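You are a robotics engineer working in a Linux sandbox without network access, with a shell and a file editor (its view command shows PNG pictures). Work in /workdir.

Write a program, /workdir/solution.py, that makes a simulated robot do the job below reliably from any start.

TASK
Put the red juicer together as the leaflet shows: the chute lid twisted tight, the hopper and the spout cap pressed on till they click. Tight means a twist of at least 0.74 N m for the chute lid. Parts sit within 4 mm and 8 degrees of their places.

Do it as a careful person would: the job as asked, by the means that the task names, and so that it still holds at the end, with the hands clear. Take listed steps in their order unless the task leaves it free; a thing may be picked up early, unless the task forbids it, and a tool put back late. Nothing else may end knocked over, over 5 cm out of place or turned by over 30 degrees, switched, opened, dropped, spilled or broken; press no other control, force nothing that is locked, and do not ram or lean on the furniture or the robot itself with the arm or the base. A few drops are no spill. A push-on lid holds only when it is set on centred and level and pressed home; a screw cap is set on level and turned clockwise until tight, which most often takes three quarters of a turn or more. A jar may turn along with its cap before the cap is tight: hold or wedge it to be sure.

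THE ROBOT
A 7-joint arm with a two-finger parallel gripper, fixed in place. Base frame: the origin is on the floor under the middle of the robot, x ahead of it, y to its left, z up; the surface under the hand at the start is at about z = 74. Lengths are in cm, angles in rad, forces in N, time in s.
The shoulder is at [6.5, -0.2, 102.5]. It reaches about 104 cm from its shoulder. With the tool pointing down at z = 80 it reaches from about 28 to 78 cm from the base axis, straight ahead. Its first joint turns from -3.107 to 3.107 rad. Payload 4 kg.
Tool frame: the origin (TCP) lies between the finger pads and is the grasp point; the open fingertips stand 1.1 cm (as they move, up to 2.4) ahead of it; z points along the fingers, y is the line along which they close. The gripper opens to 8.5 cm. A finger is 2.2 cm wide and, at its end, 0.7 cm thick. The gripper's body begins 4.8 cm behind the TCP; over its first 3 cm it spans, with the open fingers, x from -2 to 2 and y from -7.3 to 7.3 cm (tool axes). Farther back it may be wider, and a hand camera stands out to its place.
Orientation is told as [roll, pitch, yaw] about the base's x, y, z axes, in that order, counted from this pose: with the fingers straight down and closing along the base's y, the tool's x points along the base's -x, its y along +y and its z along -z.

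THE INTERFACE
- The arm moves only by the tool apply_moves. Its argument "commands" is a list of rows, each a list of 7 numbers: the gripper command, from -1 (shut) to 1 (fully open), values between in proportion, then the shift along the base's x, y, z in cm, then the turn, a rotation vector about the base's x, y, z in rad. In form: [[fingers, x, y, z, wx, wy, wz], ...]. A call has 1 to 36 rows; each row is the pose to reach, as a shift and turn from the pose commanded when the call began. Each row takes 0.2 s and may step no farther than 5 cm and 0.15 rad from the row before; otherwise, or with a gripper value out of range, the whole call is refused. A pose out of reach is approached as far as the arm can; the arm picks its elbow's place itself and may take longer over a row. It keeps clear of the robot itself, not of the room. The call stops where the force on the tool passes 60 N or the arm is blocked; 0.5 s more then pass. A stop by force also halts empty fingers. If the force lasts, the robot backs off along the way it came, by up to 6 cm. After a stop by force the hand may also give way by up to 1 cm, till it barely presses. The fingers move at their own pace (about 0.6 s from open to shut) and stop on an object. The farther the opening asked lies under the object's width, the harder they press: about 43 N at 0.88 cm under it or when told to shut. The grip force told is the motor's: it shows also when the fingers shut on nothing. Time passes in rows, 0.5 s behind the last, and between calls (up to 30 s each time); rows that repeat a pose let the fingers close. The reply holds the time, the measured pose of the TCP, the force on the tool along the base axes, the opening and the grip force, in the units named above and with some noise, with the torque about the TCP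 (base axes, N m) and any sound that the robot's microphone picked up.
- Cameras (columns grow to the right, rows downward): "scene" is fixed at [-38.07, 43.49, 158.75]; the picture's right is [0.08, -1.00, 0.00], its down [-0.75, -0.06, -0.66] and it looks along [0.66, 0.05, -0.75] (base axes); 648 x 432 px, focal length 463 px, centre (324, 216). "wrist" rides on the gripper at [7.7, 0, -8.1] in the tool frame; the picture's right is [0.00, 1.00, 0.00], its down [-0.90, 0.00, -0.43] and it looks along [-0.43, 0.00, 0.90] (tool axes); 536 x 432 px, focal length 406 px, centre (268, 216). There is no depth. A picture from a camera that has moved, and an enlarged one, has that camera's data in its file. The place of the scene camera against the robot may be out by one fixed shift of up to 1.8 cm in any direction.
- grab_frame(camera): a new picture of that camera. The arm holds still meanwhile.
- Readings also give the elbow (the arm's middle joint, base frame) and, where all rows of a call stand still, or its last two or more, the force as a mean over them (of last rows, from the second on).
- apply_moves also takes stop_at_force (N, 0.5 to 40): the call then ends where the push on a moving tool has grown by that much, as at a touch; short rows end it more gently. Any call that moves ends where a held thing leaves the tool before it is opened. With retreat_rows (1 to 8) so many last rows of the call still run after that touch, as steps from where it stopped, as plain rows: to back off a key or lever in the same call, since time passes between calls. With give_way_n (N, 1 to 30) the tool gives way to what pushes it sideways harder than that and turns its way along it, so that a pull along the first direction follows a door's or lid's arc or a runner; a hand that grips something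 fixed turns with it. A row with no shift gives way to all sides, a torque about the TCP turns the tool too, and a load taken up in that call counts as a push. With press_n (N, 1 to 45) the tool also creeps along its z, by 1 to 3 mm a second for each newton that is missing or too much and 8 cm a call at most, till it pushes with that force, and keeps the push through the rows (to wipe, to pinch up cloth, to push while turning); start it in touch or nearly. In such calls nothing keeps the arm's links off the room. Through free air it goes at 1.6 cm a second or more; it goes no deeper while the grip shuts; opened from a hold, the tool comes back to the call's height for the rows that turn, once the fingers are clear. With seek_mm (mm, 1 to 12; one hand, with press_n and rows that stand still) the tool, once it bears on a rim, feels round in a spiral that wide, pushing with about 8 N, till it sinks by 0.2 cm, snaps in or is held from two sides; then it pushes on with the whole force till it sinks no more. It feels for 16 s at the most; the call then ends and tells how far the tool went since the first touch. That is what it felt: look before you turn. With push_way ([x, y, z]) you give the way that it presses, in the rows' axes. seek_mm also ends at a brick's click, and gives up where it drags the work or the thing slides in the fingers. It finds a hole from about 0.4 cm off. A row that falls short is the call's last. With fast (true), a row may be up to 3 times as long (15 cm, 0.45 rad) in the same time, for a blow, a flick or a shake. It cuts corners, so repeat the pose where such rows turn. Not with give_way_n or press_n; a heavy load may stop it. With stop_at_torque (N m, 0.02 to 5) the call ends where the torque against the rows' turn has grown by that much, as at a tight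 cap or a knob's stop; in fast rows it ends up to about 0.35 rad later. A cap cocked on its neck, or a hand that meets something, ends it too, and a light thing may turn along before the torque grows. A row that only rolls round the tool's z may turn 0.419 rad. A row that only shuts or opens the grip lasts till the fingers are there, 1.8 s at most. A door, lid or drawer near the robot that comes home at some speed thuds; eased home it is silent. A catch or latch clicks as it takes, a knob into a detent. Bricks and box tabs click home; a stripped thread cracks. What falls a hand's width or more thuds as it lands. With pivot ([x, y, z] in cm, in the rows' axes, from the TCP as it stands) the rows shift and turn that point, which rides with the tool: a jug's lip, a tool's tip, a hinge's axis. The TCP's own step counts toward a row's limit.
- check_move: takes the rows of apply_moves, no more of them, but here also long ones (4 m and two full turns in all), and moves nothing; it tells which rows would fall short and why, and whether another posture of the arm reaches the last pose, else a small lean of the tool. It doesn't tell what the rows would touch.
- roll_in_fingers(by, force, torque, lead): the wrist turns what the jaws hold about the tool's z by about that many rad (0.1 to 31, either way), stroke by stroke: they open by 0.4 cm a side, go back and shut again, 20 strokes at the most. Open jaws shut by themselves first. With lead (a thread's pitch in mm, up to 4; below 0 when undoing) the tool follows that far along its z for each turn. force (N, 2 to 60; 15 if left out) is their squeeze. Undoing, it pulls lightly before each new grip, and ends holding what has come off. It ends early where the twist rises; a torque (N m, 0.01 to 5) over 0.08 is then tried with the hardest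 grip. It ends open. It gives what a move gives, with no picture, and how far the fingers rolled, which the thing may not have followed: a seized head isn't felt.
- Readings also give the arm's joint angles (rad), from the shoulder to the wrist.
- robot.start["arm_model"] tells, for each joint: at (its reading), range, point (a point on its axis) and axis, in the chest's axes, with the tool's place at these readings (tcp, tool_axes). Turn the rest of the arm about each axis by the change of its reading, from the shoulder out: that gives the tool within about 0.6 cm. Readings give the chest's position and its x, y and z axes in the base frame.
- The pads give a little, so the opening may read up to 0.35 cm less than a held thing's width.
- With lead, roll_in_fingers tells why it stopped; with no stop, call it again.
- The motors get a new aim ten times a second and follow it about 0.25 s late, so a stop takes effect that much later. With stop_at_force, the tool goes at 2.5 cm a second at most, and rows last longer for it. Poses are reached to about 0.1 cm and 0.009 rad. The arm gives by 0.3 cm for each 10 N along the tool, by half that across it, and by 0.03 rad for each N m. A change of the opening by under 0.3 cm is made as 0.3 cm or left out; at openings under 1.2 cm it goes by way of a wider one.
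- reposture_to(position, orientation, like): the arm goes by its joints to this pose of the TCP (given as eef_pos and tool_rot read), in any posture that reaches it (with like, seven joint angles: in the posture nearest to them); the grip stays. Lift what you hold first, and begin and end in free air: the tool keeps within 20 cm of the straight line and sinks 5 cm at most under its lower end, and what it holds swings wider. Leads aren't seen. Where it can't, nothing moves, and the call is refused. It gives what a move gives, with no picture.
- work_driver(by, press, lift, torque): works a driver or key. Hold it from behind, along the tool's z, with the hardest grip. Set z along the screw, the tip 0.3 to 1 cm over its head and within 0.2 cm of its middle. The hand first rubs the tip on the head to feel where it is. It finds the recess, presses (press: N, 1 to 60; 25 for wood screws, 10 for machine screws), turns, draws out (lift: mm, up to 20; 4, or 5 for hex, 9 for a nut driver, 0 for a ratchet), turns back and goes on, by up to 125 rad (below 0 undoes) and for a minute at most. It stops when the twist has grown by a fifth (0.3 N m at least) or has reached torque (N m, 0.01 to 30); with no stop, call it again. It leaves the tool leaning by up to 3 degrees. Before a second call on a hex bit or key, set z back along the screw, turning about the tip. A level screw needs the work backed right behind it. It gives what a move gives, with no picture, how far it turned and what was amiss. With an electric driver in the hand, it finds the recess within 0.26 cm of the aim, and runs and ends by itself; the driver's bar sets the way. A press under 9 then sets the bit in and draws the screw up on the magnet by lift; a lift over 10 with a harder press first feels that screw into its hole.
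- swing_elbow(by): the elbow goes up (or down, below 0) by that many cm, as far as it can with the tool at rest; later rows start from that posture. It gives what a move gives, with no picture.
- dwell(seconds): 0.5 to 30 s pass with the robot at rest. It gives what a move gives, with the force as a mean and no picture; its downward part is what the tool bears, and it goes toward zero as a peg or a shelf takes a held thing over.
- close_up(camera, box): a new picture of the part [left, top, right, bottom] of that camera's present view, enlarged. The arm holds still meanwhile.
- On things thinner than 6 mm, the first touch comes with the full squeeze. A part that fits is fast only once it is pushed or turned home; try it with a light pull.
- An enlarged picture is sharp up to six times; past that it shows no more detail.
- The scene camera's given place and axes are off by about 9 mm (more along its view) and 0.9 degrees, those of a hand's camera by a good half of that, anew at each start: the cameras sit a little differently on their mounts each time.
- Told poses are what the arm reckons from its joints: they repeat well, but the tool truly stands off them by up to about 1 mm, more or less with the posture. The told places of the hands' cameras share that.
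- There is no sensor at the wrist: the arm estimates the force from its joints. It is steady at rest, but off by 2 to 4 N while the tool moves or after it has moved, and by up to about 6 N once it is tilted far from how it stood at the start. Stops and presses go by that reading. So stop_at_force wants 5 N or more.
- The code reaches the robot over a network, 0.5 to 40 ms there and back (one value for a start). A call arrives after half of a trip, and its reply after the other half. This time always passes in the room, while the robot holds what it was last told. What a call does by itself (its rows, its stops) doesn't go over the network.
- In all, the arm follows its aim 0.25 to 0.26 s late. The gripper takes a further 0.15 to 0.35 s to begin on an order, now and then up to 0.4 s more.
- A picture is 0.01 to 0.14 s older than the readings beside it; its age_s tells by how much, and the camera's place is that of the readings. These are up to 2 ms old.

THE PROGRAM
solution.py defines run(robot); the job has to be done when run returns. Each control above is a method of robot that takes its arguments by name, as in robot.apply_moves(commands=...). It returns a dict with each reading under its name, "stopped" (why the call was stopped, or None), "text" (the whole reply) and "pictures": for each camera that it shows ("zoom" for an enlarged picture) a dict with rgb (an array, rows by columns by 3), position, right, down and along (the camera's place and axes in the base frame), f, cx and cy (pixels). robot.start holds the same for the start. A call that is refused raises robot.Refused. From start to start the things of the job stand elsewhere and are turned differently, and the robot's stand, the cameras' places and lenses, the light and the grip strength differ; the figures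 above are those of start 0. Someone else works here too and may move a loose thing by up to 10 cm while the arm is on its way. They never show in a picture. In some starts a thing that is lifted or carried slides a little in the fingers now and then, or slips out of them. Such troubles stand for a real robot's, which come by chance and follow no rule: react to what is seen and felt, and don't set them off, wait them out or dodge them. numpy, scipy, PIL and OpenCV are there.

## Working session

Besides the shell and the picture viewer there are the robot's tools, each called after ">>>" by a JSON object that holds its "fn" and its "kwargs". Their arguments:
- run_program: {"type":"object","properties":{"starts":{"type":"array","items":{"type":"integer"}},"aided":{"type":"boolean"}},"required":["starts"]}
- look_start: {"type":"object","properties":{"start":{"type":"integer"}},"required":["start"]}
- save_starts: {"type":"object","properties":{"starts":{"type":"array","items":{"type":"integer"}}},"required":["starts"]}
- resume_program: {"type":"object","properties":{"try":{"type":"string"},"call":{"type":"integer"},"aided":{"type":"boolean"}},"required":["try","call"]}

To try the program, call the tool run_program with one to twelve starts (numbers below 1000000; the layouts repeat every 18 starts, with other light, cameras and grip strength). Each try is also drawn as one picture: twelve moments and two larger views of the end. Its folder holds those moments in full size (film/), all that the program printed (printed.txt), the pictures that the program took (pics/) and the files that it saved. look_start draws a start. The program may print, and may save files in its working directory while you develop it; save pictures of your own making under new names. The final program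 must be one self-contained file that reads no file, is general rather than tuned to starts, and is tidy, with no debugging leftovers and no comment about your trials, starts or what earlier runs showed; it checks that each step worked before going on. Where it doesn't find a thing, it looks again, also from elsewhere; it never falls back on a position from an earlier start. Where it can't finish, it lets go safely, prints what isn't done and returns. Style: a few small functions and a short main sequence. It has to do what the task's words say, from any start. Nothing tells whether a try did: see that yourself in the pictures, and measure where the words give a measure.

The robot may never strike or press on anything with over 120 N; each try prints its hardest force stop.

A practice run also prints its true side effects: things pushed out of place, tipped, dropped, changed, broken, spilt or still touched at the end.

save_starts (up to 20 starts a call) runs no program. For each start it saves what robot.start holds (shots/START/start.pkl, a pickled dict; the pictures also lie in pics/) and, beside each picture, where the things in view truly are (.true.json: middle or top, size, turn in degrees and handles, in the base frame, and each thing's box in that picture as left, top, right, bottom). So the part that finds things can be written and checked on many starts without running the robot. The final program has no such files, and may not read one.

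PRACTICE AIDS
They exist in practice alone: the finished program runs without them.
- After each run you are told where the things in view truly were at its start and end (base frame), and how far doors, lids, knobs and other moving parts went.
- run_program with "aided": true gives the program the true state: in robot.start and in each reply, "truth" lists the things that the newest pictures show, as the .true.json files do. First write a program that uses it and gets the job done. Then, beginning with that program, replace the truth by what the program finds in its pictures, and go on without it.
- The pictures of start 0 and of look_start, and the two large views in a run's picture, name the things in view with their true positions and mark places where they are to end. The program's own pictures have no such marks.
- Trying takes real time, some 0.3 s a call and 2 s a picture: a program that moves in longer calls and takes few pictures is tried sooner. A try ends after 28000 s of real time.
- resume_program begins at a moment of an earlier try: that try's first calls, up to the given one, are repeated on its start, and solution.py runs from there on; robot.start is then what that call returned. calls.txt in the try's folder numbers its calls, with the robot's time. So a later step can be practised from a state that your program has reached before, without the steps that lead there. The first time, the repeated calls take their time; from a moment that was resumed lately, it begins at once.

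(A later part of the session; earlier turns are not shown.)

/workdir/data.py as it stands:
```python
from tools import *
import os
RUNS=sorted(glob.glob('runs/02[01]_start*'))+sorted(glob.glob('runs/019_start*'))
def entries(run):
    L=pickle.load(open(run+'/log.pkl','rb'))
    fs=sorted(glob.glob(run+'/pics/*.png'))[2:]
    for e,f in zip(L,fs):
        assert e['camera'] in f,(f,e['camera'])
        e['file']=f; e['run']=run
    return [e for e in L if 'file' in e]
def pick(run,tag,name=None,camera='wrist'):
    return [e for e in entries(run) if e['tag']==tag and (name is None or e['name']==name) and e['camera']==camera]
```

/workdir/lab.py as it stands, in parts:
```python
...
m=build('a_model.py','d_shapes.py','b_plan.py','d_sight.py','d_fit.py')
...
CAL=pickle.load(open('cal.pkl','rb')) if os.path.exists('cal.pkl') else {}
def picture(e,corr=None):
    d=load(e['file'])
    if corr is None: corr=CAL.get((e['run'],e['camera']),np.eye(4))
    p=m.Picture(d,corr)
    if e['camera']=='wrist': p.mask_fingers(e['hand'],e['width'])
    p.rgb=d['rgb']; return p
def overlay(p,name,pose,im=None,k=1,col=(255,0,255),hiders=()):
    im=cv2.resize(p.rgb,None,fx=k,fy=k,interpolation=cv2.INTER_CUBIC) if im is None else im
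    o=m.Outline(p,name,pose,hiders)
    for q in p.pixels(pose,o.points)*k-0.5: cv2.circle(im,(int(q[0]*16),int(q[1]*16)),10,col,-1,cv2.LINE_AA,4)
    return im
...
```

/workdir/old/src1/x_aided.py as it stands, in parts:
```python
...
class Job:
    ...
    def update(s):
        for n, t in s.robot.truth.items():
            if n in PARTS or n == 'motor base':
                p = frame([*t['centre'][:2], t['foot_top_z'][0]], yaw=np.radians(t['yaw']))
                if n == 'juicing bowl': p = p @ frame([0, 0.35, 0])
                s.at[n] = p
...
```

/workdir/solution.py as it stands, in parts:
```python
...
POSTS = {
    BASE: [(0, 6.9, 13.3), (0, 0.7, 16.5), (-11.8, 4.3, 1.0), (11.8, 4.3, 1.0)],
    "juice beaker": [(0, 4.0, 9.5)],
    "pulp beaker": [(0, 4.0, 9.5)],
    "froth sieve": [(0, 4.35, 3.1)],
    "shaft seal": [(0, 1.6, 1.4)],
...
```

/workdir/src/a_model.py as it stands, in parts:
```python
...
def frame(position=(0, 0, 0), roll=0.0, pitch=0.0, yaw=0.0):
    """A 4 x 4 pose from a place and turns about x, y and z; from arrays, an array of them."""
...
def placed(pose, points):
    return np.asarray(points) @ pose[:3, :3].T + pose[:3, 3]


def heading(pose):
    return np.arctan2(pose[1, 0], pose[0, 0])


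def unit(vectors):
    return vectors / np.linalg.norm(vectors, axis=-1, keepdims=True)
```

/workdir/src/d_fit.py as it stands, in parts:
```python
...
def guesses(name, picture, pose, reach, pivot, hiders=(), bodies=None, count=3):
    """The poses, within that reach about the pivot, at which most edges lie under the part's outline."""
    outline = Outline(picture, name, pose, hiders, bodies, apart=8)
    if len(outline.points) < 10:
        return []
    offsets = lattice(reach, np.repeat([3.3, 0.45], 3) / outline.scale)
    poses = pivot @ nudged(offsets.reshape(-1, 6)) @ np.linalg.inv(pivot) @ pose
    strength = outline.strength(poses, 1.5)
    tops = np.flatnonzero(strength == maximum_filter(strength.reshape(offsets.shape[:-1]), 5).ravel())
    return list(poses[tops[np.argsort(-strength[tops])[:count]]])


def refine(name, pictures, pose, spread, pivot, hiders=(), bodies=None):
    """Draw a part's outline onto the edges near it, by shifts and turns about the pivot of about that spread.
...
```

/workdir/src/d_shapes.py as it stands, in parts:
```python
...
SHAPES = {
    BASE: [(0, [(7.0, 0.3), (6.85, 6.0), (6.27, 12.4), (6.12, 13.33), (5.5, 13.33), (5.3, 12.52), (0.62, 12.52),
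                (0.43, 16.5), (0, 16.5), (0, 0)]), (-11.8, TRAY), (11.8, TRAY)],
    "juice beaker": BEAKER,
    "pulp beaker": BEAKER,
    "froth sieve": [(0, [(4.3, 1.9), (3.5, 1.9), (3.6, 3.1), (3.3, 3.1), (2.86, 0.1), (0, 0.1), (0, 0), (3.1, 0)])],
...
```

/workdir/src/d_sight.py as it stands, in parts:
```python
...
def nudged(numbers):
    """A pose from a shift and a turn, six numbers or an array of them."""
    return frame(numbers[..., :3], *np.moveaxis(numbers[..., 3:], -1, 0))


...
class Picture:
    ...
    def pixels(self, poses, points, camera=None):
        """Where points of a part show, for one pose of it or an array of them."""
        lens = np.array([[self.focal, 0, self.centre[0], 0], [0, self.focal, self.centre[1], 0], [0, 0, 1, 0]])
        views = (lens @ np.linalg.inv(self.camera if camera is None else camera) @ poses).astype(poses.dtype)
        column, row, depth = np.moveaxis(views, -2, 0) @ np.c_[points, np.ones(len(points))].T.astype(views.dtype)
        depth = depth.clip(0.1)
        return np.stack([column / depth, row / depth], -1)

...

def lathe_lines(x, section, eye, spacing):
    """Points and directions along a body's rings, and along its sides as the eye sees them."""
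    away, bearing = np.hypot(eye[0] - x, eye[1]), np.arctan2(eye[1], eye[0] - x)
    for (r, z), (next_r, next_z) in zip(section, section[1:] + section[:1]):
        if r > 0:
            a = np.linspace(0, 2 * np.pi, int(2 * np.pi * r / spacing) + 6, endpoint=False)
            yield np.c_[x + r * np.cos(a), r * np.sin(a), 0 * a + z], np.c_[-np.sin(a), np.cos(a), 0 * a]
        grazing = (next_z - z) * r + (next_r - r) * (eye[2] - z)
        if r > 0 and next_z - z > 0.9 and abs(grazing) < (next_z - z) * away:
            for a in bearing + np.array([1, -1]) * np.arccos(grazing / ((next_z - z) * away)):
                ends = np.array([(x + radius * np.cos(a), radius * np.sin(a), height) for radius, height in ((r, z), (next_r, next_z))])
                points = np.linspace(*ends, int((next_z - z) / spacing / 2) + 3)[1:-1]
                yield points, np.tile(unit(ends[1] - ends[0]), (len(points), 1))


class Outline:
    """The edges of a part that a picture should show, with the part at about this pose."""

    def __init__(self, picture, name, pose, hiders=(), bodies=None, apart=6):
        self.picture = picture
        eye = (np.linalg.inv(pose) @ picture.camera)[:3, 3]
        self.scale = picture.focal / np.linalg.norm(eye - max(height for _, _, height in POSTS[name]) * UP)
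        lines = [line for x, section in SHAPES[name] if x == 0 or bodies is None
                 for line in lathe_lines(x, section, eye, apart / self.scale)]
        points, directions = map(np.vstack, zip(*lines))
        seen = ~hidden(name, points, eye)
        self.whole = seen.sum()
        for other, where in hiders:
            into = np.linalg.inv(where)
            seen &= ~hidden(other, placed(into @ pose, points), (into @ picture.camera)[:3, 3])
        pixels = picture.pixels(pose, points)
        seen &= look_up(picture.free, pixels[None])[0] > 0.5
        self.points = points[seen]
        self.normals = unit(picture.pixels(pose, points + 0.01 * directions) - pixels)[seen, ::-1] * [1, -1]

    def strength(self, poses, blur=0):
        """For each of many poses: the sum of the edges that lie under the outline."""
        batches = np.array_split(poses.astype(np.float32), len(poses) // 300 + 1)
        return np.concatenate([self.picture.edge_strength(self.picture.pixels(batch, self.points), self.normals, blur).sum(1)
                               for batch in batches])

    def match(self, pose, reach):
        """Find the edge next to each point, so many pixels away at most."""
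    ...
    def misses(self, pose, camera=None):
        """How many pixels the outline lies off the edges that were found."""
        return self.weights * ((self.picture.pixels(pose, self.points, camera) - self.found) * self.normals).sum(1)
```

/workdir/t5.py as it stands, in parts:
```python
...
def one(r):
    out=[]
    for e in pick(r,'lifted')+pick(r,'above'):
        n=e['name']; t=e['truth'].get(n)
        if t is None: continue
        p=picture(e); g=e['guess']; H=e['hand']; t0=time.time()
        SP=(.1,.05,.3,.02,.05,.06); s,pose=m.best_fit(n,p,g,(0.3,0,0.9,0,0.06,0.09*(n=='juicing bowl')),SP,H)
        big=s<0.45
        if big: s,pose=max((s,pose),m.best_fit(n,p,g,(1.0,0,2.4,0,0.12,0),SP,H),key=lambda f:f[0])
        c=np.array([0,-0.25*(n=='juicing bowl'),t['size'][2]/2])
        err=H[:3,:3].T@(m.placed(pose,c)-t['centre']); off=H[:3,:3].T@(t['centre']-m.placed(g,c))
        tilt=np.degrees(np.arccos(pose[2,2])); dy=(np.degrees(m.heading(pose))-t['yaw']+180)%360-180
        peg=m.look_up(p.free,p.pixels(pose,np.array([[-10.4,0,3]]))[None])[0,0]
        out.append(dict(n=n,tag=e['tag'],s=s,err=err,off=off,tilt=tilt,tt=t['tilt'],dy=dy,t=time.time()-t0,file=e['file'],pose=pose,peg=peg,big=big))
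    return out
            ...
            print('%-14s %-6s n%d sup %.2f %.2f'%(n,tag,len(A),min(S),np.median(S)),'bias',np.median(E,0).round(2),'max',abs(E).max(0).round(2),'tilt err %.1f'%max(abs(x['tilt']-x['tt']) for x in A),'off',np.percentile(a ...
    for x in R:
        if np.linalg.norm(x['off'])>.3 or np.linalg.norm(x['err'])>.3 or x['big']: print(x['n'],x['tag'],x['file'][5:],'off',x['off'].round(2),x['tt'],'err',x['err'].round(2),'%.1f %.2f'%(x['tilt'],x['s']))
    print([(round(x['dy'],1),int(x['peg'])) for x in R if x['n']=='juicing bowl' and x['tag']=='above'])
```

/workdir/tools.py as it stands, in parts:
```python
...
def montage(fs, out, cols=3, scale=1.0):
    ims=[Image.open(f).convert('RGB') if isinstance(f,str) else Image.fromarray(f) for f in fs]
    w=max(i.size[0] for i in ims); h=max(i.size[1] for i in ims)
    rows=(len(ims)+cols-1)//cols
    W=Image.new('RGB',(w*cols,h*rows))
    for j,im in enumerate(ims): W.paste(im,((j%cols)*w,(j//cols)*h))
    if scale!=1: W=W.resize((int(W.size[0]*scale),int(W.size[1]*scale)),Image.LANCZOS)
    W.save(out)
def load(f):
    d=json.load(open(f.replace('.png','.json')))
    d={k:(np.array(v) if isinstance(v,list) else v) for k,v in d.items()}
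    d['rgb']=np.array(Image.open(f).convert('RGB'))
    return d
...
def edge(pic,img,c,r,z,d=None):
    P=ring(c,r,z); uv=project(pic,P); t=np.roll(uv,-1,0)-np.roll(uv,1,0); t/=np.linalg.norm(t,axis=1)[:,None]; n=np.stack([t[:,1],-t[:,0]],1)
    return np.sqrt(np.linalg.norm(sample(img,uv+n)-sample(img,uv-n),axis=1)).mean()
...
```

View /workdir/pics/m0.png

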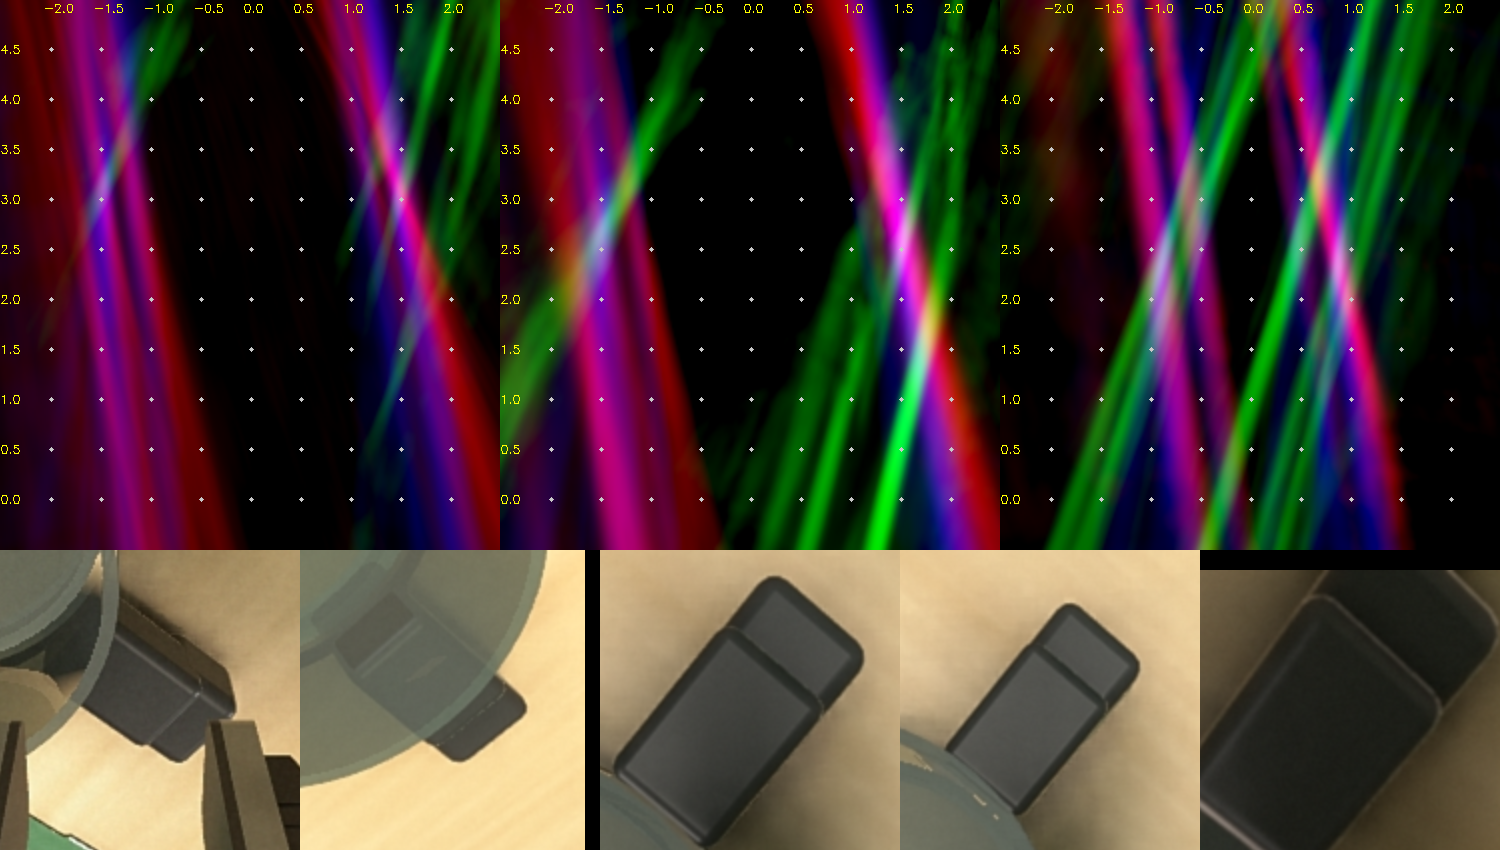

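```bash
cd /workdir && cat >> src/d_shapes.py <<'E'

# Straight edges, from end to end: those of the bowl's two spouts.
STRAIGHT = {"juicing bowl": [((x, sign * y, z), (far_x, sign * y, far_z)) for sign in (1, -1)
                             for x, far_x, y, z, far_z in ((6.3, 11.3, 1.5, 3.05, 2.65), (-6.3, -9.0, 0.88, 2.35, 2.35))]}
E
python - <<'E'
s=open('src/d_sight.py').read()
s=s.replace('''def lathe_lines(x, section, eye, spacing):''','''def straight_line(ends, spacing):
    """Points and directions along a straight edge."""
    along = np.subtract(ends[1], ends[0])
    points = np.linspace(*ends, int(np.linalg.norm(along) / spacing) + 3)[1:-1]
    return points, np.tile(unit(along), (len(points), 1))


def lathe_lines(x, section, eye, spacing):''')
s=s.replace('''                ends = np.array([(x + radius * np.cos(a), radius * np.sin(a), height) for radius, height in ((r, z), (next_r, next_z))])
                points = np.linspace(*ends, int((next_z - z) / spacing / 2) + 3)[1:-1]
                yield points, np.tile(unit(ends[1] - ends[0]), (len(points), 1))
''','''                yield straight_line([(x + r * np.cos(a), r * np.sin(a), z),
                                     (x + next_r * np.cos(a), next_r * np.sin(a), next_z)], 2 * spacing)
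''')
s=s.replace('''        lines = [line for x, section in SHAPES[name] if x == 0 or bodies is None
                 for line in lathe_lines(x, section, eye, apart / self.scale)]
''','''        lines = [line for x, section in SHAPES[name] if x == 0 or not round_only
                 for line in lathe_lines(x, section, eye, apart / self.scale)]
        lines += [straight_line(ends, 0.5 * apart / self.scale) for ends in STRAIGHT.get(name, []) if not round_only]
''').replace('bodies=None','round_only=False')
open('src/d_sight.py','w').write(s)
s=open('src/d_fit.py').read()
s=s.replace('bodies=None','round_only=False').replace('hiders, bodies','hiders, round_only')
open('src/d_fit.py','w').write(s)
s=open('t5.py').read()
s=s.replace("(0.3,0,0.9,0,0.06,0.09*(n=='juicing bowl'))","(0.3,0.2,0.5,0,0.03,0.09*(n=='juicing bowl'))").replace("(1.0,0,2.4,0,0.12,0)","(0.6,0.15,2.3,0,0.09,0)")
s=s.replace("    for x in R:\n","    print('time',max(x['t'] for x in R),np.mean([x['t'] for x in R]))\n    for x in R:\n").replace("    print([(round","    print([round(x['dy'],1) for x in R if x['n']=='juicing bowl' and x['tag']=='lifted'])\n    print([(round")
open('t5.py','w').write(s)
E
export OMP_NUM_THREADS=1 OPENBLAS_NUM_THREADS=1; time timeout 575 python t5.py | sed 's/np.float64//g'
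```

```text
juice beaker   lifted n24 sup 0.53 0.70 bias [ 0.03  0.01 -0.  ] max [0.25 0.11 0.1 ] tilt err 0.3 off [0.08 0.06 0.13]
juice beaker   above  n25 sup 0.56 0.74 bias [ 0.07  0.02 -0.03] max [0.21 0.12 0.12] tilt err 0.7 off [0.06 0.05 0.06]
pulp beaker    lifted n25 sup 0.49 0.63 bias [ 0.02  0.02 -0.03] max [0.24 0.13 0.09] tilt err 0.5 off [0.09 0.07 0.14]
pulp beaker    above  n24 sup 0.47 0.65 bias [ 0.05  0.02 -0.  ] max [0.21 0.17 0.09] tilt err 0.6 off [0.06 0.06 0.05]
froth sieve    lifted n24 sup 0.32 0.70 bias [ 0.07  0.04 -0.02] max [0.23 0.24 0.19] tilt err 2.3 off [0.06 0.07 0.1 ]
froth sieve    above  n24 sup 0.25 0.57 bias [0.01 0.02 0.01] max [0.62 0.09 0.39] tilt err 5.1 off [0.07 0.07 0.06]
shaft seal     lifted n24 sup 0.52 0.69 bias [-0.11  0.01  0.18] max [0.25 0.11 0.28] tilt err 2.4 off [0.07 0.06 0.1 ]
shaft seal     above  n24 sup 0.50 0.64 bias [-0.05  0.01  0.1 ] max [0.15 0.14 0.18] tilt err 1.9 off [0.05 0.08 0.05]
juicing bowl   lifted n24 sup 0.56 0.67 bias [ 0.04  0.   -0.05] max [0.17 0.23 0.38] tilt err 0.7 off [0.2  0.1  0.09]
juicing bowl   above  n24 sup 0.49 0.59 bias [ 0.01  0.01 -0.01] max [0.15 0.21 0.27] tilt err 0.7 off [0.12 0.1  0.08]
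spout cap      lifted n23 sup 0.48 0.56 bias [-0.   -0.    0.01] max [0.21 0.13 0.14] tilt err 0.8 off [0.06 0.08 0.1 ]
spout cap      above  n23 sup 0.47 0.62 bias [ 0.02 -0.01 -0.  ] max [0.16 0.1  0.09] tilt err 1.4 off [0.09 0.07 0.08]
wiper cage     lifted n20 sup 0.59 0.66 bias [0.03 0.03 0.02] max [0.13 0.18 0.08] tilt err 0.5 off [0.06 0.1  0.08]
wiper cage     above  n20 sup 0.53 0.63 bias [0.05 0.03 0.02] max [0.18 0.16 0.1 ] tilt err 0.7 off [0.05 0.06 0.1 ]
cone strainer  lifted n20 sup 0.53 0.62 bias [ 0.05  0.01 -0.04] max [0.15 0.19 0.09] tilt err 0.6 off [0.06 0.09 0.08]
cone strainer  above  n19 sup 0.44 0.56 bias [ 0.05  0.03 -0.06] max [0.16 0.17 0.12] tilt err 0.5 off [0.07 0.05 0.06]
screw auger    lifted n20 sup 0.43 0.79 bias [ 0.04  0.04 -0.02] max [0.17 0.17 0.16] tilt err 2.5 off [0.07 0.04 0.06]
screw auger    above  n19 sup 0.49 0.64 bias [ 0.05  0.02 -0.04] max [0.22 0.13 0.1 ] tilt err 1.4 off [0.07 0.07 0.07]
chute lid      lifted n19 sup 0.56 0.74 bias [ 0.01  0.03 -0.05] max [0.14 0.25 0.3 ] tilt err 0.6 off [0.07 0.08 0.08]
chute lid      above  n19 sup 0.55 0.67 bias [ 0.02  0.03 -0.05] max [0.14 0.15 0.1 ] tilt err 0.7 off [0.05 0.06 0.07]
feed hopper    lifted n17 sup 0.53 0.68 bias [0.02 0.01 0.01] max [0.11 0.16 0.07] tilt err 0.8 off [0.07 0.09 0.06]
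feed hopper    above  n17 sup 0.54 0.66 bias [0.03 0.03 0.  ] max [0.1  0.14 0.06] tilt err 0.9 off [0.07 0.07 0.04]
food pusher    lifted n18 sup 0.53 0.64 bias [ 0.06  0.03 -0.06] max [0.18 0.17 0.14] tilt err 0.6 off [0.08 0.05 0.05]
food pusher    above  n17 sup 0.52 0.63 bias [ 0.09  0.02 -0.08] max [0.16 0.14 0.2 ] tilt err 0.6 off [0.11 0.07 0.09]
time 1.2644853591918945 0.18316982410572194
shaft seal lifted 020_start1/pics/114_wrist.png off [-0.07  0.01  0.01] 0 err [-0.25  0.03  0.18] 2.2 0.52
juicing bowl above 020_start1/pics/141_wrist.png off [ 0.32 -0.03 -0.06] 1 err [-0.05 -0.01  0.05] 1.1 0.49
shaft seal lifted 020_start10/pics/123_wrist.png off [-0.09 -0.   -0.1 ] 1 err [-0.16 -0.    0.28] 1.8 0.65
juicing bowl lifted 020_start10/pics/147_wrist.png off [ 0.13 -0.02  0.02] 0 err [ 0.09  0.23 -0.23] 0.4 0.63
food pusher above 020_start13/pics/348_wrist.png off [ 0.29 -0.12  1.45] 3 err [ 0.07  0.01 -0.2 ] 3.2 0.65
screw auger above 020_start15/pics/250_wrist.png off [-0.09  0.02  0.29] 0 err [ 0.05  0.01 -0.07] 0.3 0.65
froth sieve lifted 020_start3/pics/098_wrist.png off [-0.03  0.05  0.01] 1 err [ 0.2  -0.05 -0.19] 1.1 0.40
juicing bowl lifted 020_start3/pics/142_wrist.png off [0.54 0.01 0.02] 1 err [-0.04  0.01 -0.02] 1.0 0.78
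juicing bowl above 020_start3/pics/145_wrist.png off [ 0.48 -0.05 -0.02] 1 err [ 0.06  0.05 -0.09] 0.8 0.66
froth sieve above 020_start5/pics/113_wrist.png off [-0.    0.08  0.04] 0 err [-0.18  0.03  0.16] 1.6 0.36
froth sieve lifted 020_start7/pics/104_wrist.png off [-0.1   0.07  0.05] 0 err [ 0.23 -0.1  -0.17] 0.8 0.32
juicing bowl lifted 020_start9/pics/151_wrist.png off [ 0.11 -0.06 -0.02] 1 err [ 0.17 -0.09 -0.38] 0.7 0.62
juicing bowl lifted 021_start11/pics/144_wrist.png off [0.52 0.14 0.13] 1 err [ 0.06  0.02 -0.06] 1.1 0.76
froth sieve above 021_start11/pics/102_wrist.png off [-0.    0.04 -0.05] 0 err [-0.47  0.03  0.24] 1.4 0.33
froth sieve above 021_start12/pics/108_wrist.png off [-0.    0.26  0.09] 1 err [-0.25 -0.01  0.16] 6.1 0.42
cone strainer above 021_start14/pics/227_wrist.png off [-0.02  0.02  0.03] 1 err [ 0.07 -0.05 -0.02] 0.9 0.44
juicing bowl lifted 021_start16/pics/156_wrist.png off [0.6  0.07 0.14] 1 err [-0.03 -0.01 -0.01] 1.1 0.67
juice beaker above 021_start16/pics/062_wrist.png off [ 0.12 -0.04 -0.81] 2 err [ 0.11  0.1  -0.03] 1.6 0.80
froth sieve above 021_start16/pics/114_wrist.png off [-0.03 -0.02 -0.02] 0 err [ 0.57  0.05 -0.34] 2.5 0.25
froth sieve lifted 021_start18/pics/123_wrist.png off [ 0.03 -0.01  0.07] 0 err [-0.    0.08  0.15] 2.3 0.52
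screw auger lifted 021_start18/pics/282_wrist.png off [-0.03 -0.02  0.05] 0 err [ 0.16  0.09 -0.16] 0.1 0.43
froth sieve above 021_start18/pics/129_wrist.png off [-0.12  0.02  0.01] 0 err [-0.62  0.08  0.39] 2.7 0.27
froth sieve lifted 021_start21/pics/107_wrist.png off [-0.01  0.01  0.02] 0 err [ 0.21  0.03 -0.11] 0.7 0.40
juicing bowl lifted 021_start21/pics/153_wrist.png off [0.5  0.09 0.19] 1 err [ 0.05 -0.02  0.01] 1.3 0.70
food pusher above 021_start21/pics/363_wrist.png off [-0.17  0.09  1.81] 1 err [ 0.12  0.04 -0.16] 0.7 0.56
chute lid lifted 021_start23/pics/276_wrist.png off [-0.02  0.02  0.1 ] 0 err [ 0.14  0.02 -0.3 ] 0.6 0.63
shaft seal lifted 021_start25/pics/123_wrist.png off [-0.06 -0.07 -0.11] 0 err [-0.17  0.06  0.27] 2.1 0.63
shaft seal lifted 021_start28/pics/126_wrist.png off [ 0.01  0.01 -0.07] 1 err [-0.2   0.04  0.23] 1.9 0.66
[(0.8), (-0.2), (1.5), (-0.6), (0.1), (0.0), (0.3), (0.4), (-0.0), (0.1), (0.4), (3.3), (0.8), (0.2), (0.3), (2.2), (0.2), (0.4), (-0.0), (-0.2), (0.5), (-1.3), (-0.3), (0.3)]
[((1.0), 0), ((0.7), 0), ((2.3), 0), ((-0.5), 1), ((1.3), 0), ((-0.1), 0), ((-0.1), 0), ((0.3), 0), ((0.1), 0), ((1.2), 0), ((0.1), 1), ((-0.3), 0), ((0.8), 0), ((0.0), 1), ((0.2), 1), ((-0.3), 0), ((0.1), 0), ((1.2), 0), ((-0.3), 0), ((-0.6), 0), ((1.3), 0), ((-0.6), 0), ((-0.2), 1), ((0.8), 0)]
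real	1m4.794s
user	2m1.205s
sys	0m1.535s
```

```bash
cd /workdir && python rz4.py "froth sieve" 1.8 4.9 -0.4 3.6; cp pics/m0.png pics/m1.png; python - <<'E'
from lab import *
CAL.update(pickle.load(open('selfcal.pkl','rb')))
R=pickle.load(open('t5.pkl','rb')); E={e['file']:e for r in RUNS[:24] for e in entries(r)}
ims=[]
A=[x for x in R if x['n']=='froth sieve' and x['s']<0.34][:3]
for x in A:
    e=E[x['file']]; p=picture(e); ims.append(overlay(p,x['n'],e['guess'])); print(m.refine(x['n'],[p],e['guess'],(.1,.05,.3,.02,.05,.06),e['hand'])[0],x['s'])
montage(ims,'pics/m0.png',3,1.1)
E
```

```text
0.32279414 0.32279414
0.1520255 0.33120388
0.074447885 0.24712144
```

View /workdir/pics/m0.png

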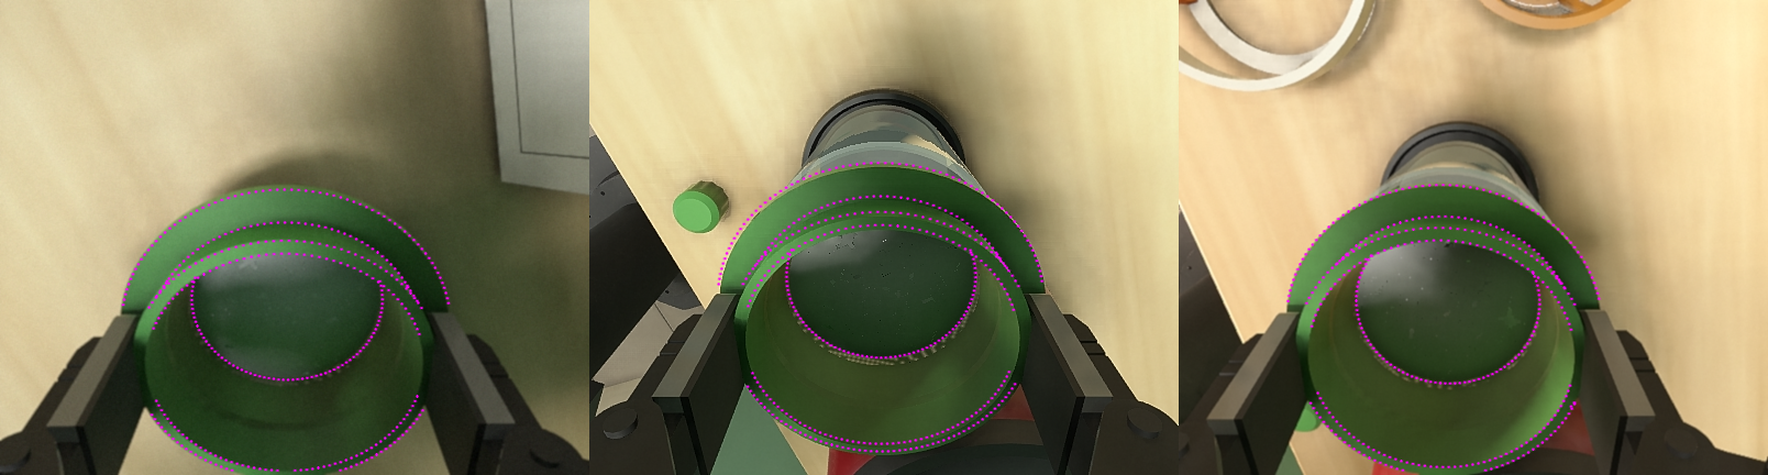

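View /workdir/pics/m1.png

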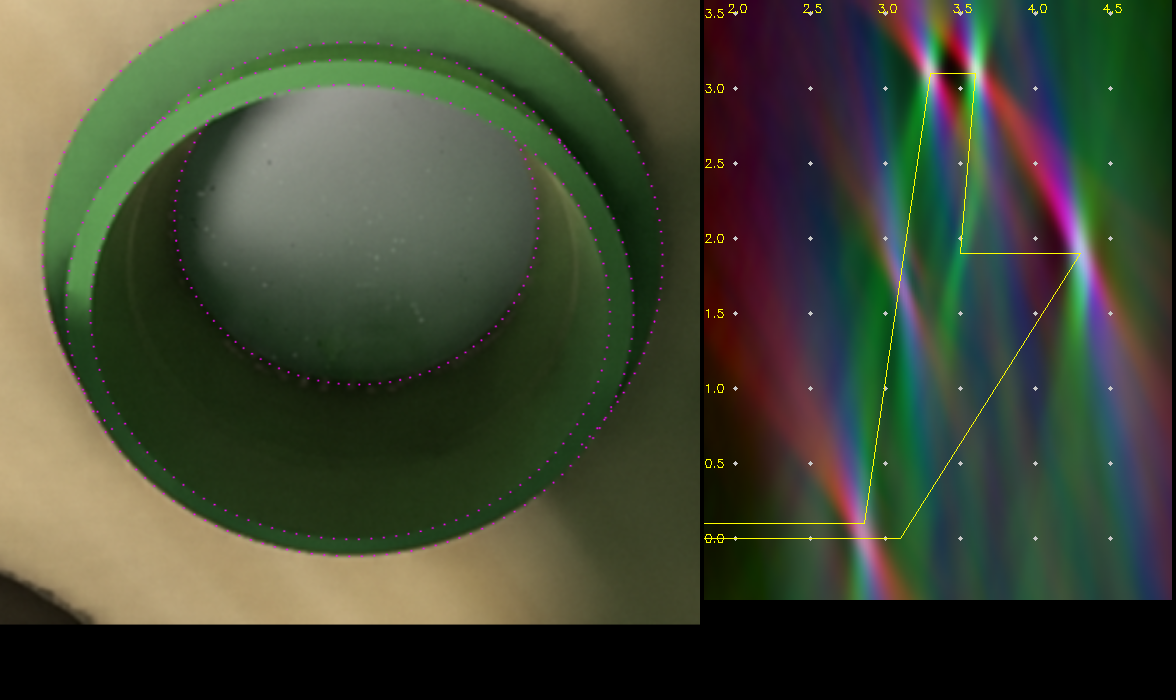

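```bash
cd /workdir && python - <<'E'
from lab import *
CAL.update(pickle.load(open('selfcal.pkl','rb')))
R=pickle.load(open('t5.pkl','rb')); E={e['file']:e for r in RUNS[:24] for e in entries(r)}
ims=[]
A=[x for x in R if x['n']=='froth sieve' and x['s']<0.34][:3]
for x in A:
    e=E[x['file']]; p=picture(e); H=e['hand']; g=e['guess']; n=x['n']
    o=m.Outline(p,n,g); rng=np.random.default_rng(0); X=rng.normal(size=(200000,6))*[.15,.1,.2,.02,.03,0]
    P=H@m.nudged(X)@np.linalg.inv(H)@g; s=o.strength(P,1)/len(o.points); k=s.argmax(); print(X[k].round(3),s[k],o.scale)
    r=m.refine(n,[p],P[k],(.1,.05,.3,.02,.05,.06),H); print(r[0])
    for q in m.guesses(n,p,g,(0.3,0.2,0.5,0,0.03,0),H,count=5):
        d=np.linalg.inv(H)@q@np.linalg.inv(g)@H; print('   ',d[:3,3].round(2),round(d[0,2],3),o.strength(q[None],1.5)/len(o.points),m.refine(n,[p],q,(.1,.05,.3,.02,.05,.06),H)[0])
    ims.append(overlay(p,n,r[1]))
montage(ims,'pics/m0.png',3,1.1)
E
```

```text
[ 0.015 -0.024  0.017  0.005 -0.004  0.   ] 0.5381157 36.14799218752626
0.21914466
    [ 0. -0.  0.] -0.0 [0.41355318] 0.32279414
[-0.078  0.053 -0.059  0.002  0.002  0.   ] 0.6213608 36.26835173181178
0.055280317
    [-0.09  0.09  0.  ] -0.012 [0.43780944] 0.039504517
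[-0.021 -0.013  0.01  -0.002 -0.001 -0.   ] 0.614237 34.99398886299003
0.06867466
    [ 0. -0.  0.] 0.0 [0.50021785] 0.07444003
```

```bash
cd /workdir && python - <<'E'
from lab import *
from scipy.optimize import least_squares
CAL.update(pickle.load(open('selfcal.pkl','rb')))
R=pickle.load(open('t5.pkl','rb')); E={e['file']:e for r in RUNS[:24] for e in entries(r)}
x=[x for x in R if x['n']=='froth sieve' and x['s']<0.34][2]
e=E[x['file']]; p=picture(e); H=e['hand']; g=e['guess']; n=x['n']
o=m.Outline(p,n,g); print(len(o.points),o.whole,o.strength(g[None])/len(o.points))
o.match(g,3); d=((p.pixels(g,o.points)-o.found)*o.normals).sum(1); print(np.percentile(d,[0,10,50,90,100]),np.percentile(o.weights,[0,50,100]))
sp=np.array((.1,.05,.3,.02,.05,.06)); ins=np.linalg.inv(H)@g
f=lambda v: np.concatenate([v,o.misses(H@m.nudged(v*sp)@ins)])
r=least_squares(f,np.zeros(6),loss='soft_l1',f_scale=.5,ftol=1e-3); print(r.x,r.cost,r.nfev)
pose=H@m.nudged(r.x*sp)@ins; print(o.strength(pose[None])/len(o.points))
for reach in (2,1.5):
    o.match(pose,reach); r=least_squares(f,r.x,loss='soft_l1',f_scale=.5,ftol=1e-3); pose=H@m.nudged(r.x*sp)@ins; print(r.x,o.strength(pose[None])/len(o.points))
E
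```

```text
390 492 [0.69449854]
[-2.54005227 -1.50374799 -0.35359751  0.62382683  3.22777457] [1.41271230e-05 9.36348379e-01 1.00000000e+00]
[ 2.28865146  0.9711647  -0.98732305  1.3183201   0.11711826 -4.26117283] 32.860981321070426 16
[0.04993854]
[ 0.32634211  0.26259659 -0.0224508   0.54337837  0.09471222 -2.56828179] [0.40880847]
[ 2.0194616   0.8923891  -0.80821686  1.34973338  0.12809168 -4.58426733] [0.07731127]
```

```bash
cd /workdir && python - <<'E'
s=open('src/d_sight.py').read()
s=s.replace('''        self.picture = picture
        eye =''','''        self.picture, self.pose = picture, pose
        eye =''')
s=s.replace('''        self.points = points[seen]
''','''        self.points = points[seen]
        self.round = np.hypot(*self.points[:, :2].T) < POSTS[name][0][1] + 0.3
''')
s=s.replace('''        return self.weights * ((self.picture.pixels(pose, self.points, camera) - self.found) * self.normals).sum(1)
''','''        unspun = placed(frame(yaw=-heading(np.linalg.inv(self.pose) @ pose)), self.points)
        pixels = self.picture.pixels(pose, np.where(self.round[:, None], unspun, self.points), camera)
        return self.weights * ((pixels - self.found) * self.normals).sum(1)
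''')
open('src/d_sight.py','w').write(s)
s=open('t5.py').read()
s=s.replace("SP=(.1,.05,.3,.02,.05,.06)","SP=(.2,.1,.3,.01,.03,.06*(n=='juicing bowl'))")
open('t5.py','w').write(s)
E
export OMP_NUM_THREADS=1 OPENBLAS_NUM_THREADS=1; time timeout 575 python t5.py | sed 's/np.float64//g' | grep -v 'lifted n'
```

```text
juice beaker   above  n25 sup 0.56 0.74 bias [ 0.07  0.02 -0.03] max [0.21 0.11 0.12] tilt err 0.7 off [0.06 0.05 0.06]
pulp beaker    above  n24 sup 0.46 0.65 bias [ 0.05  0.02 -0.  ] max [0.21 0.17 0.09] tilt err 0.6 off [0.06 0.06 0.05]
froth sieve    above  n24 sup 0.57 0.71 bias [ 0.04  0.02 -0.02] max [0.2  0.11 0.12] tilt err 1.0 off [0.07 0.07 0.06]
shaft seal     above  n24 sup 0.50 0.64 bias [-0.05  0.01  0.1 ] max [0.15 0.13 0.18] tilt err 1.8 off [0.05 0.08 0.05]
juicing bowl   above  n24 sup 0.49 0.59 bias [ 0.01  0.01 -0.01] max [0.15 0.21 0.27] tilt err 0.7 off [0.12 0.1  0.08]
spout cap      above  n23 sup 0.47 0.62 bias [ 0.02 -0.01 -0.01] max [0.16 0.11 0.09] tilt err 1.3 off [0.09 0.07 0.08]
wiper cage     above  n20 sup 0.52 0.64 bias [0.05 0.03 0.02] max [0.18 0.17 0.11] tilt err 0.6 off [0.05 0.06 0.1 ]
cone strainer  above  n19 sup 0.44 0.56 bias [ 0.05  0.03 -0.06] max [0.16 0.17 0.12] tilt err 0.5 off [0.07 0.05 0.06]
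screw auger    above  n19 sup 0.49 0.64 bias [ 0.06  0.02 -0.04] max [0.22 0.13 0.1 ] tilt err 1.5 off [0.07 0.07 0.07]
chute lid      above  n19 sup 0.55 0.67 bias [ 0.02  0.03 -0.05] max [0.14 0.15 0.1 ] tilt err 0.7 off [0.05 0.06 0.07]
feed hopper    above  n17 sup 0.53 0.66 bias [ 0.03  0.03 -0.  ] max [0.1  0.14 0.06] tilt err 0.9 off [0.07 0.07 0.04]
food pusher    above  n17 sup 0.52 0.63 bias [ 0.1   0.02 -0.08] max [0.16 0.13 0.2 ] tilt err 0.6 off [0.11 0.07 0.09]
time 0.8458209037780762 0.1709389886428506
shaft seal lifted 020_start1/pics/114_wrist.png off [-0.07  0.01  0.01] 0 err [-0.26  0.03  0.19] 2.1 0.52
juicing bowl above 020_start1/pics/141_wrist.png off [ 0.32 -0.03 -0.06] 1 err [-0.05 -0.01  0.05] 1.0 0.49
juicing bowl lifted 020_start10/pics/147_wrist.png off [ 0.13 -0.02  0.02] 0 err [ 0.09  0.22 -0.23] 0.4 0.63
food pusher above 020_start13/pics/348_wrist.png off [ 0.29 -0.12  1.45] 3 err [ 0.07  0.02 -0.2 ] 3.2 0.65
screw auger above 020_start15/pics/250_wrist.png off [-0.09  0.02  0.29] 0 err [ 0.04  0.01 -0.07] 0.3 0.65
juicing bowl lifted 020_start3/pics/142_wrist.png off [0.54 0.01 0.02] 1 err [-0.05  0.01 -0.02] 1.0 0.78
juicing bowl above 020_start3/pics/145_wrist.png off [ 0.48 -0.05 -0.02] 1 err [ 0.06  0.05 -0.09] 0.8 0.66
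juicing bowl lifted 020_start9/pics/151_wrist.png off [ 0.11 -0.06 -0.02] 1 err [ 0.17 -0.09 -0.38] 0.7 0.62
juicing bowl lifted 021_start11/pics/144_wrist.png off [0.52 0.14 0.13] 1 err [ 0.06  0.02 -0.06] 1.1 0.76
cone strainer above 021_start14/pics/227_wrist.png off [-0.02  0.02  0.03] 1 err [ 0.07 -0.05 -0.02] 0.9 0.44
juicing bowl lifted 021_start16/pics/156_wrist.png off [0.6  0.07 0.14] 1 err [-0.03 -0.01 -0.01] 1.1 0.67
juice beaker above 021_start16/pics/062_wrist.png off [ 0.12 -0.04 -0.81] 2 err [ 0.11  0.1  -0.03] 1.6 0.80
juicing bowl lifted 021_start21/pics/153_wrist.png off [0.5  0.09 0.19] 1 err [ 0.05 -0.02  0.01] 1.3 0.70
food pusher above 021_start21/pics/363_wrist.png off [-0.17  0.09  1.81] 1 err [ 0.12  0.04 -0.16] 0.7 0.56
chute lid lifted 021_start23/pics/276_wrist.png off [-0.02  0.02  0.1 ] 0 err [ 0.14  0.02 -0.29] 0.6 0.62
shaft seal lifted 021_start25/pics/123_wrist.png off [-0.06 -0.07 -0.11] 0 err [-0.17  0.06  0.27] 2.0 0.63
shaft seal lifted 021_start28/pics/126_wrist.png off [ 0.01  0.01 -0.07] 1 err [-0.2   0.03  0.24] 1.9 0.66
[(0.8), (-0.2), (1.5), (-0.6), (0.1), (0.0), (0.3), (0.4), (-0.0), (0.1), (0.4), (3.3), (0.8), (0.2), (0.3), (2.2), (0.2), (0.4), (-0.0), (-0.2), (0.5), (-1.3), (-0.3), (0.3)]
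[((1.0), 0), ((0.7), 0), ((-1.3), 0), ((-0.5), 1), ((1.3), 0), ((-0.1), 0), ((-0.1), 0), ((0.3), 0), ((0.1), 0), ((1.2), 0), ((0.1), 1), ((-0.2), 0), ((0.8), 0), ((0.0), 1), ((0.2), 1), ((-0.3), 0), ((0.1), 0), ((1.1), 0), ((-0.3), 0), ((-0.6), 0), ((1.3), 0), ((-0.5), 0), ((-0.2), 1), ((0.8), 0)]
real	0m59.992s
user	1m54.718s
sys	0m0.583s
```

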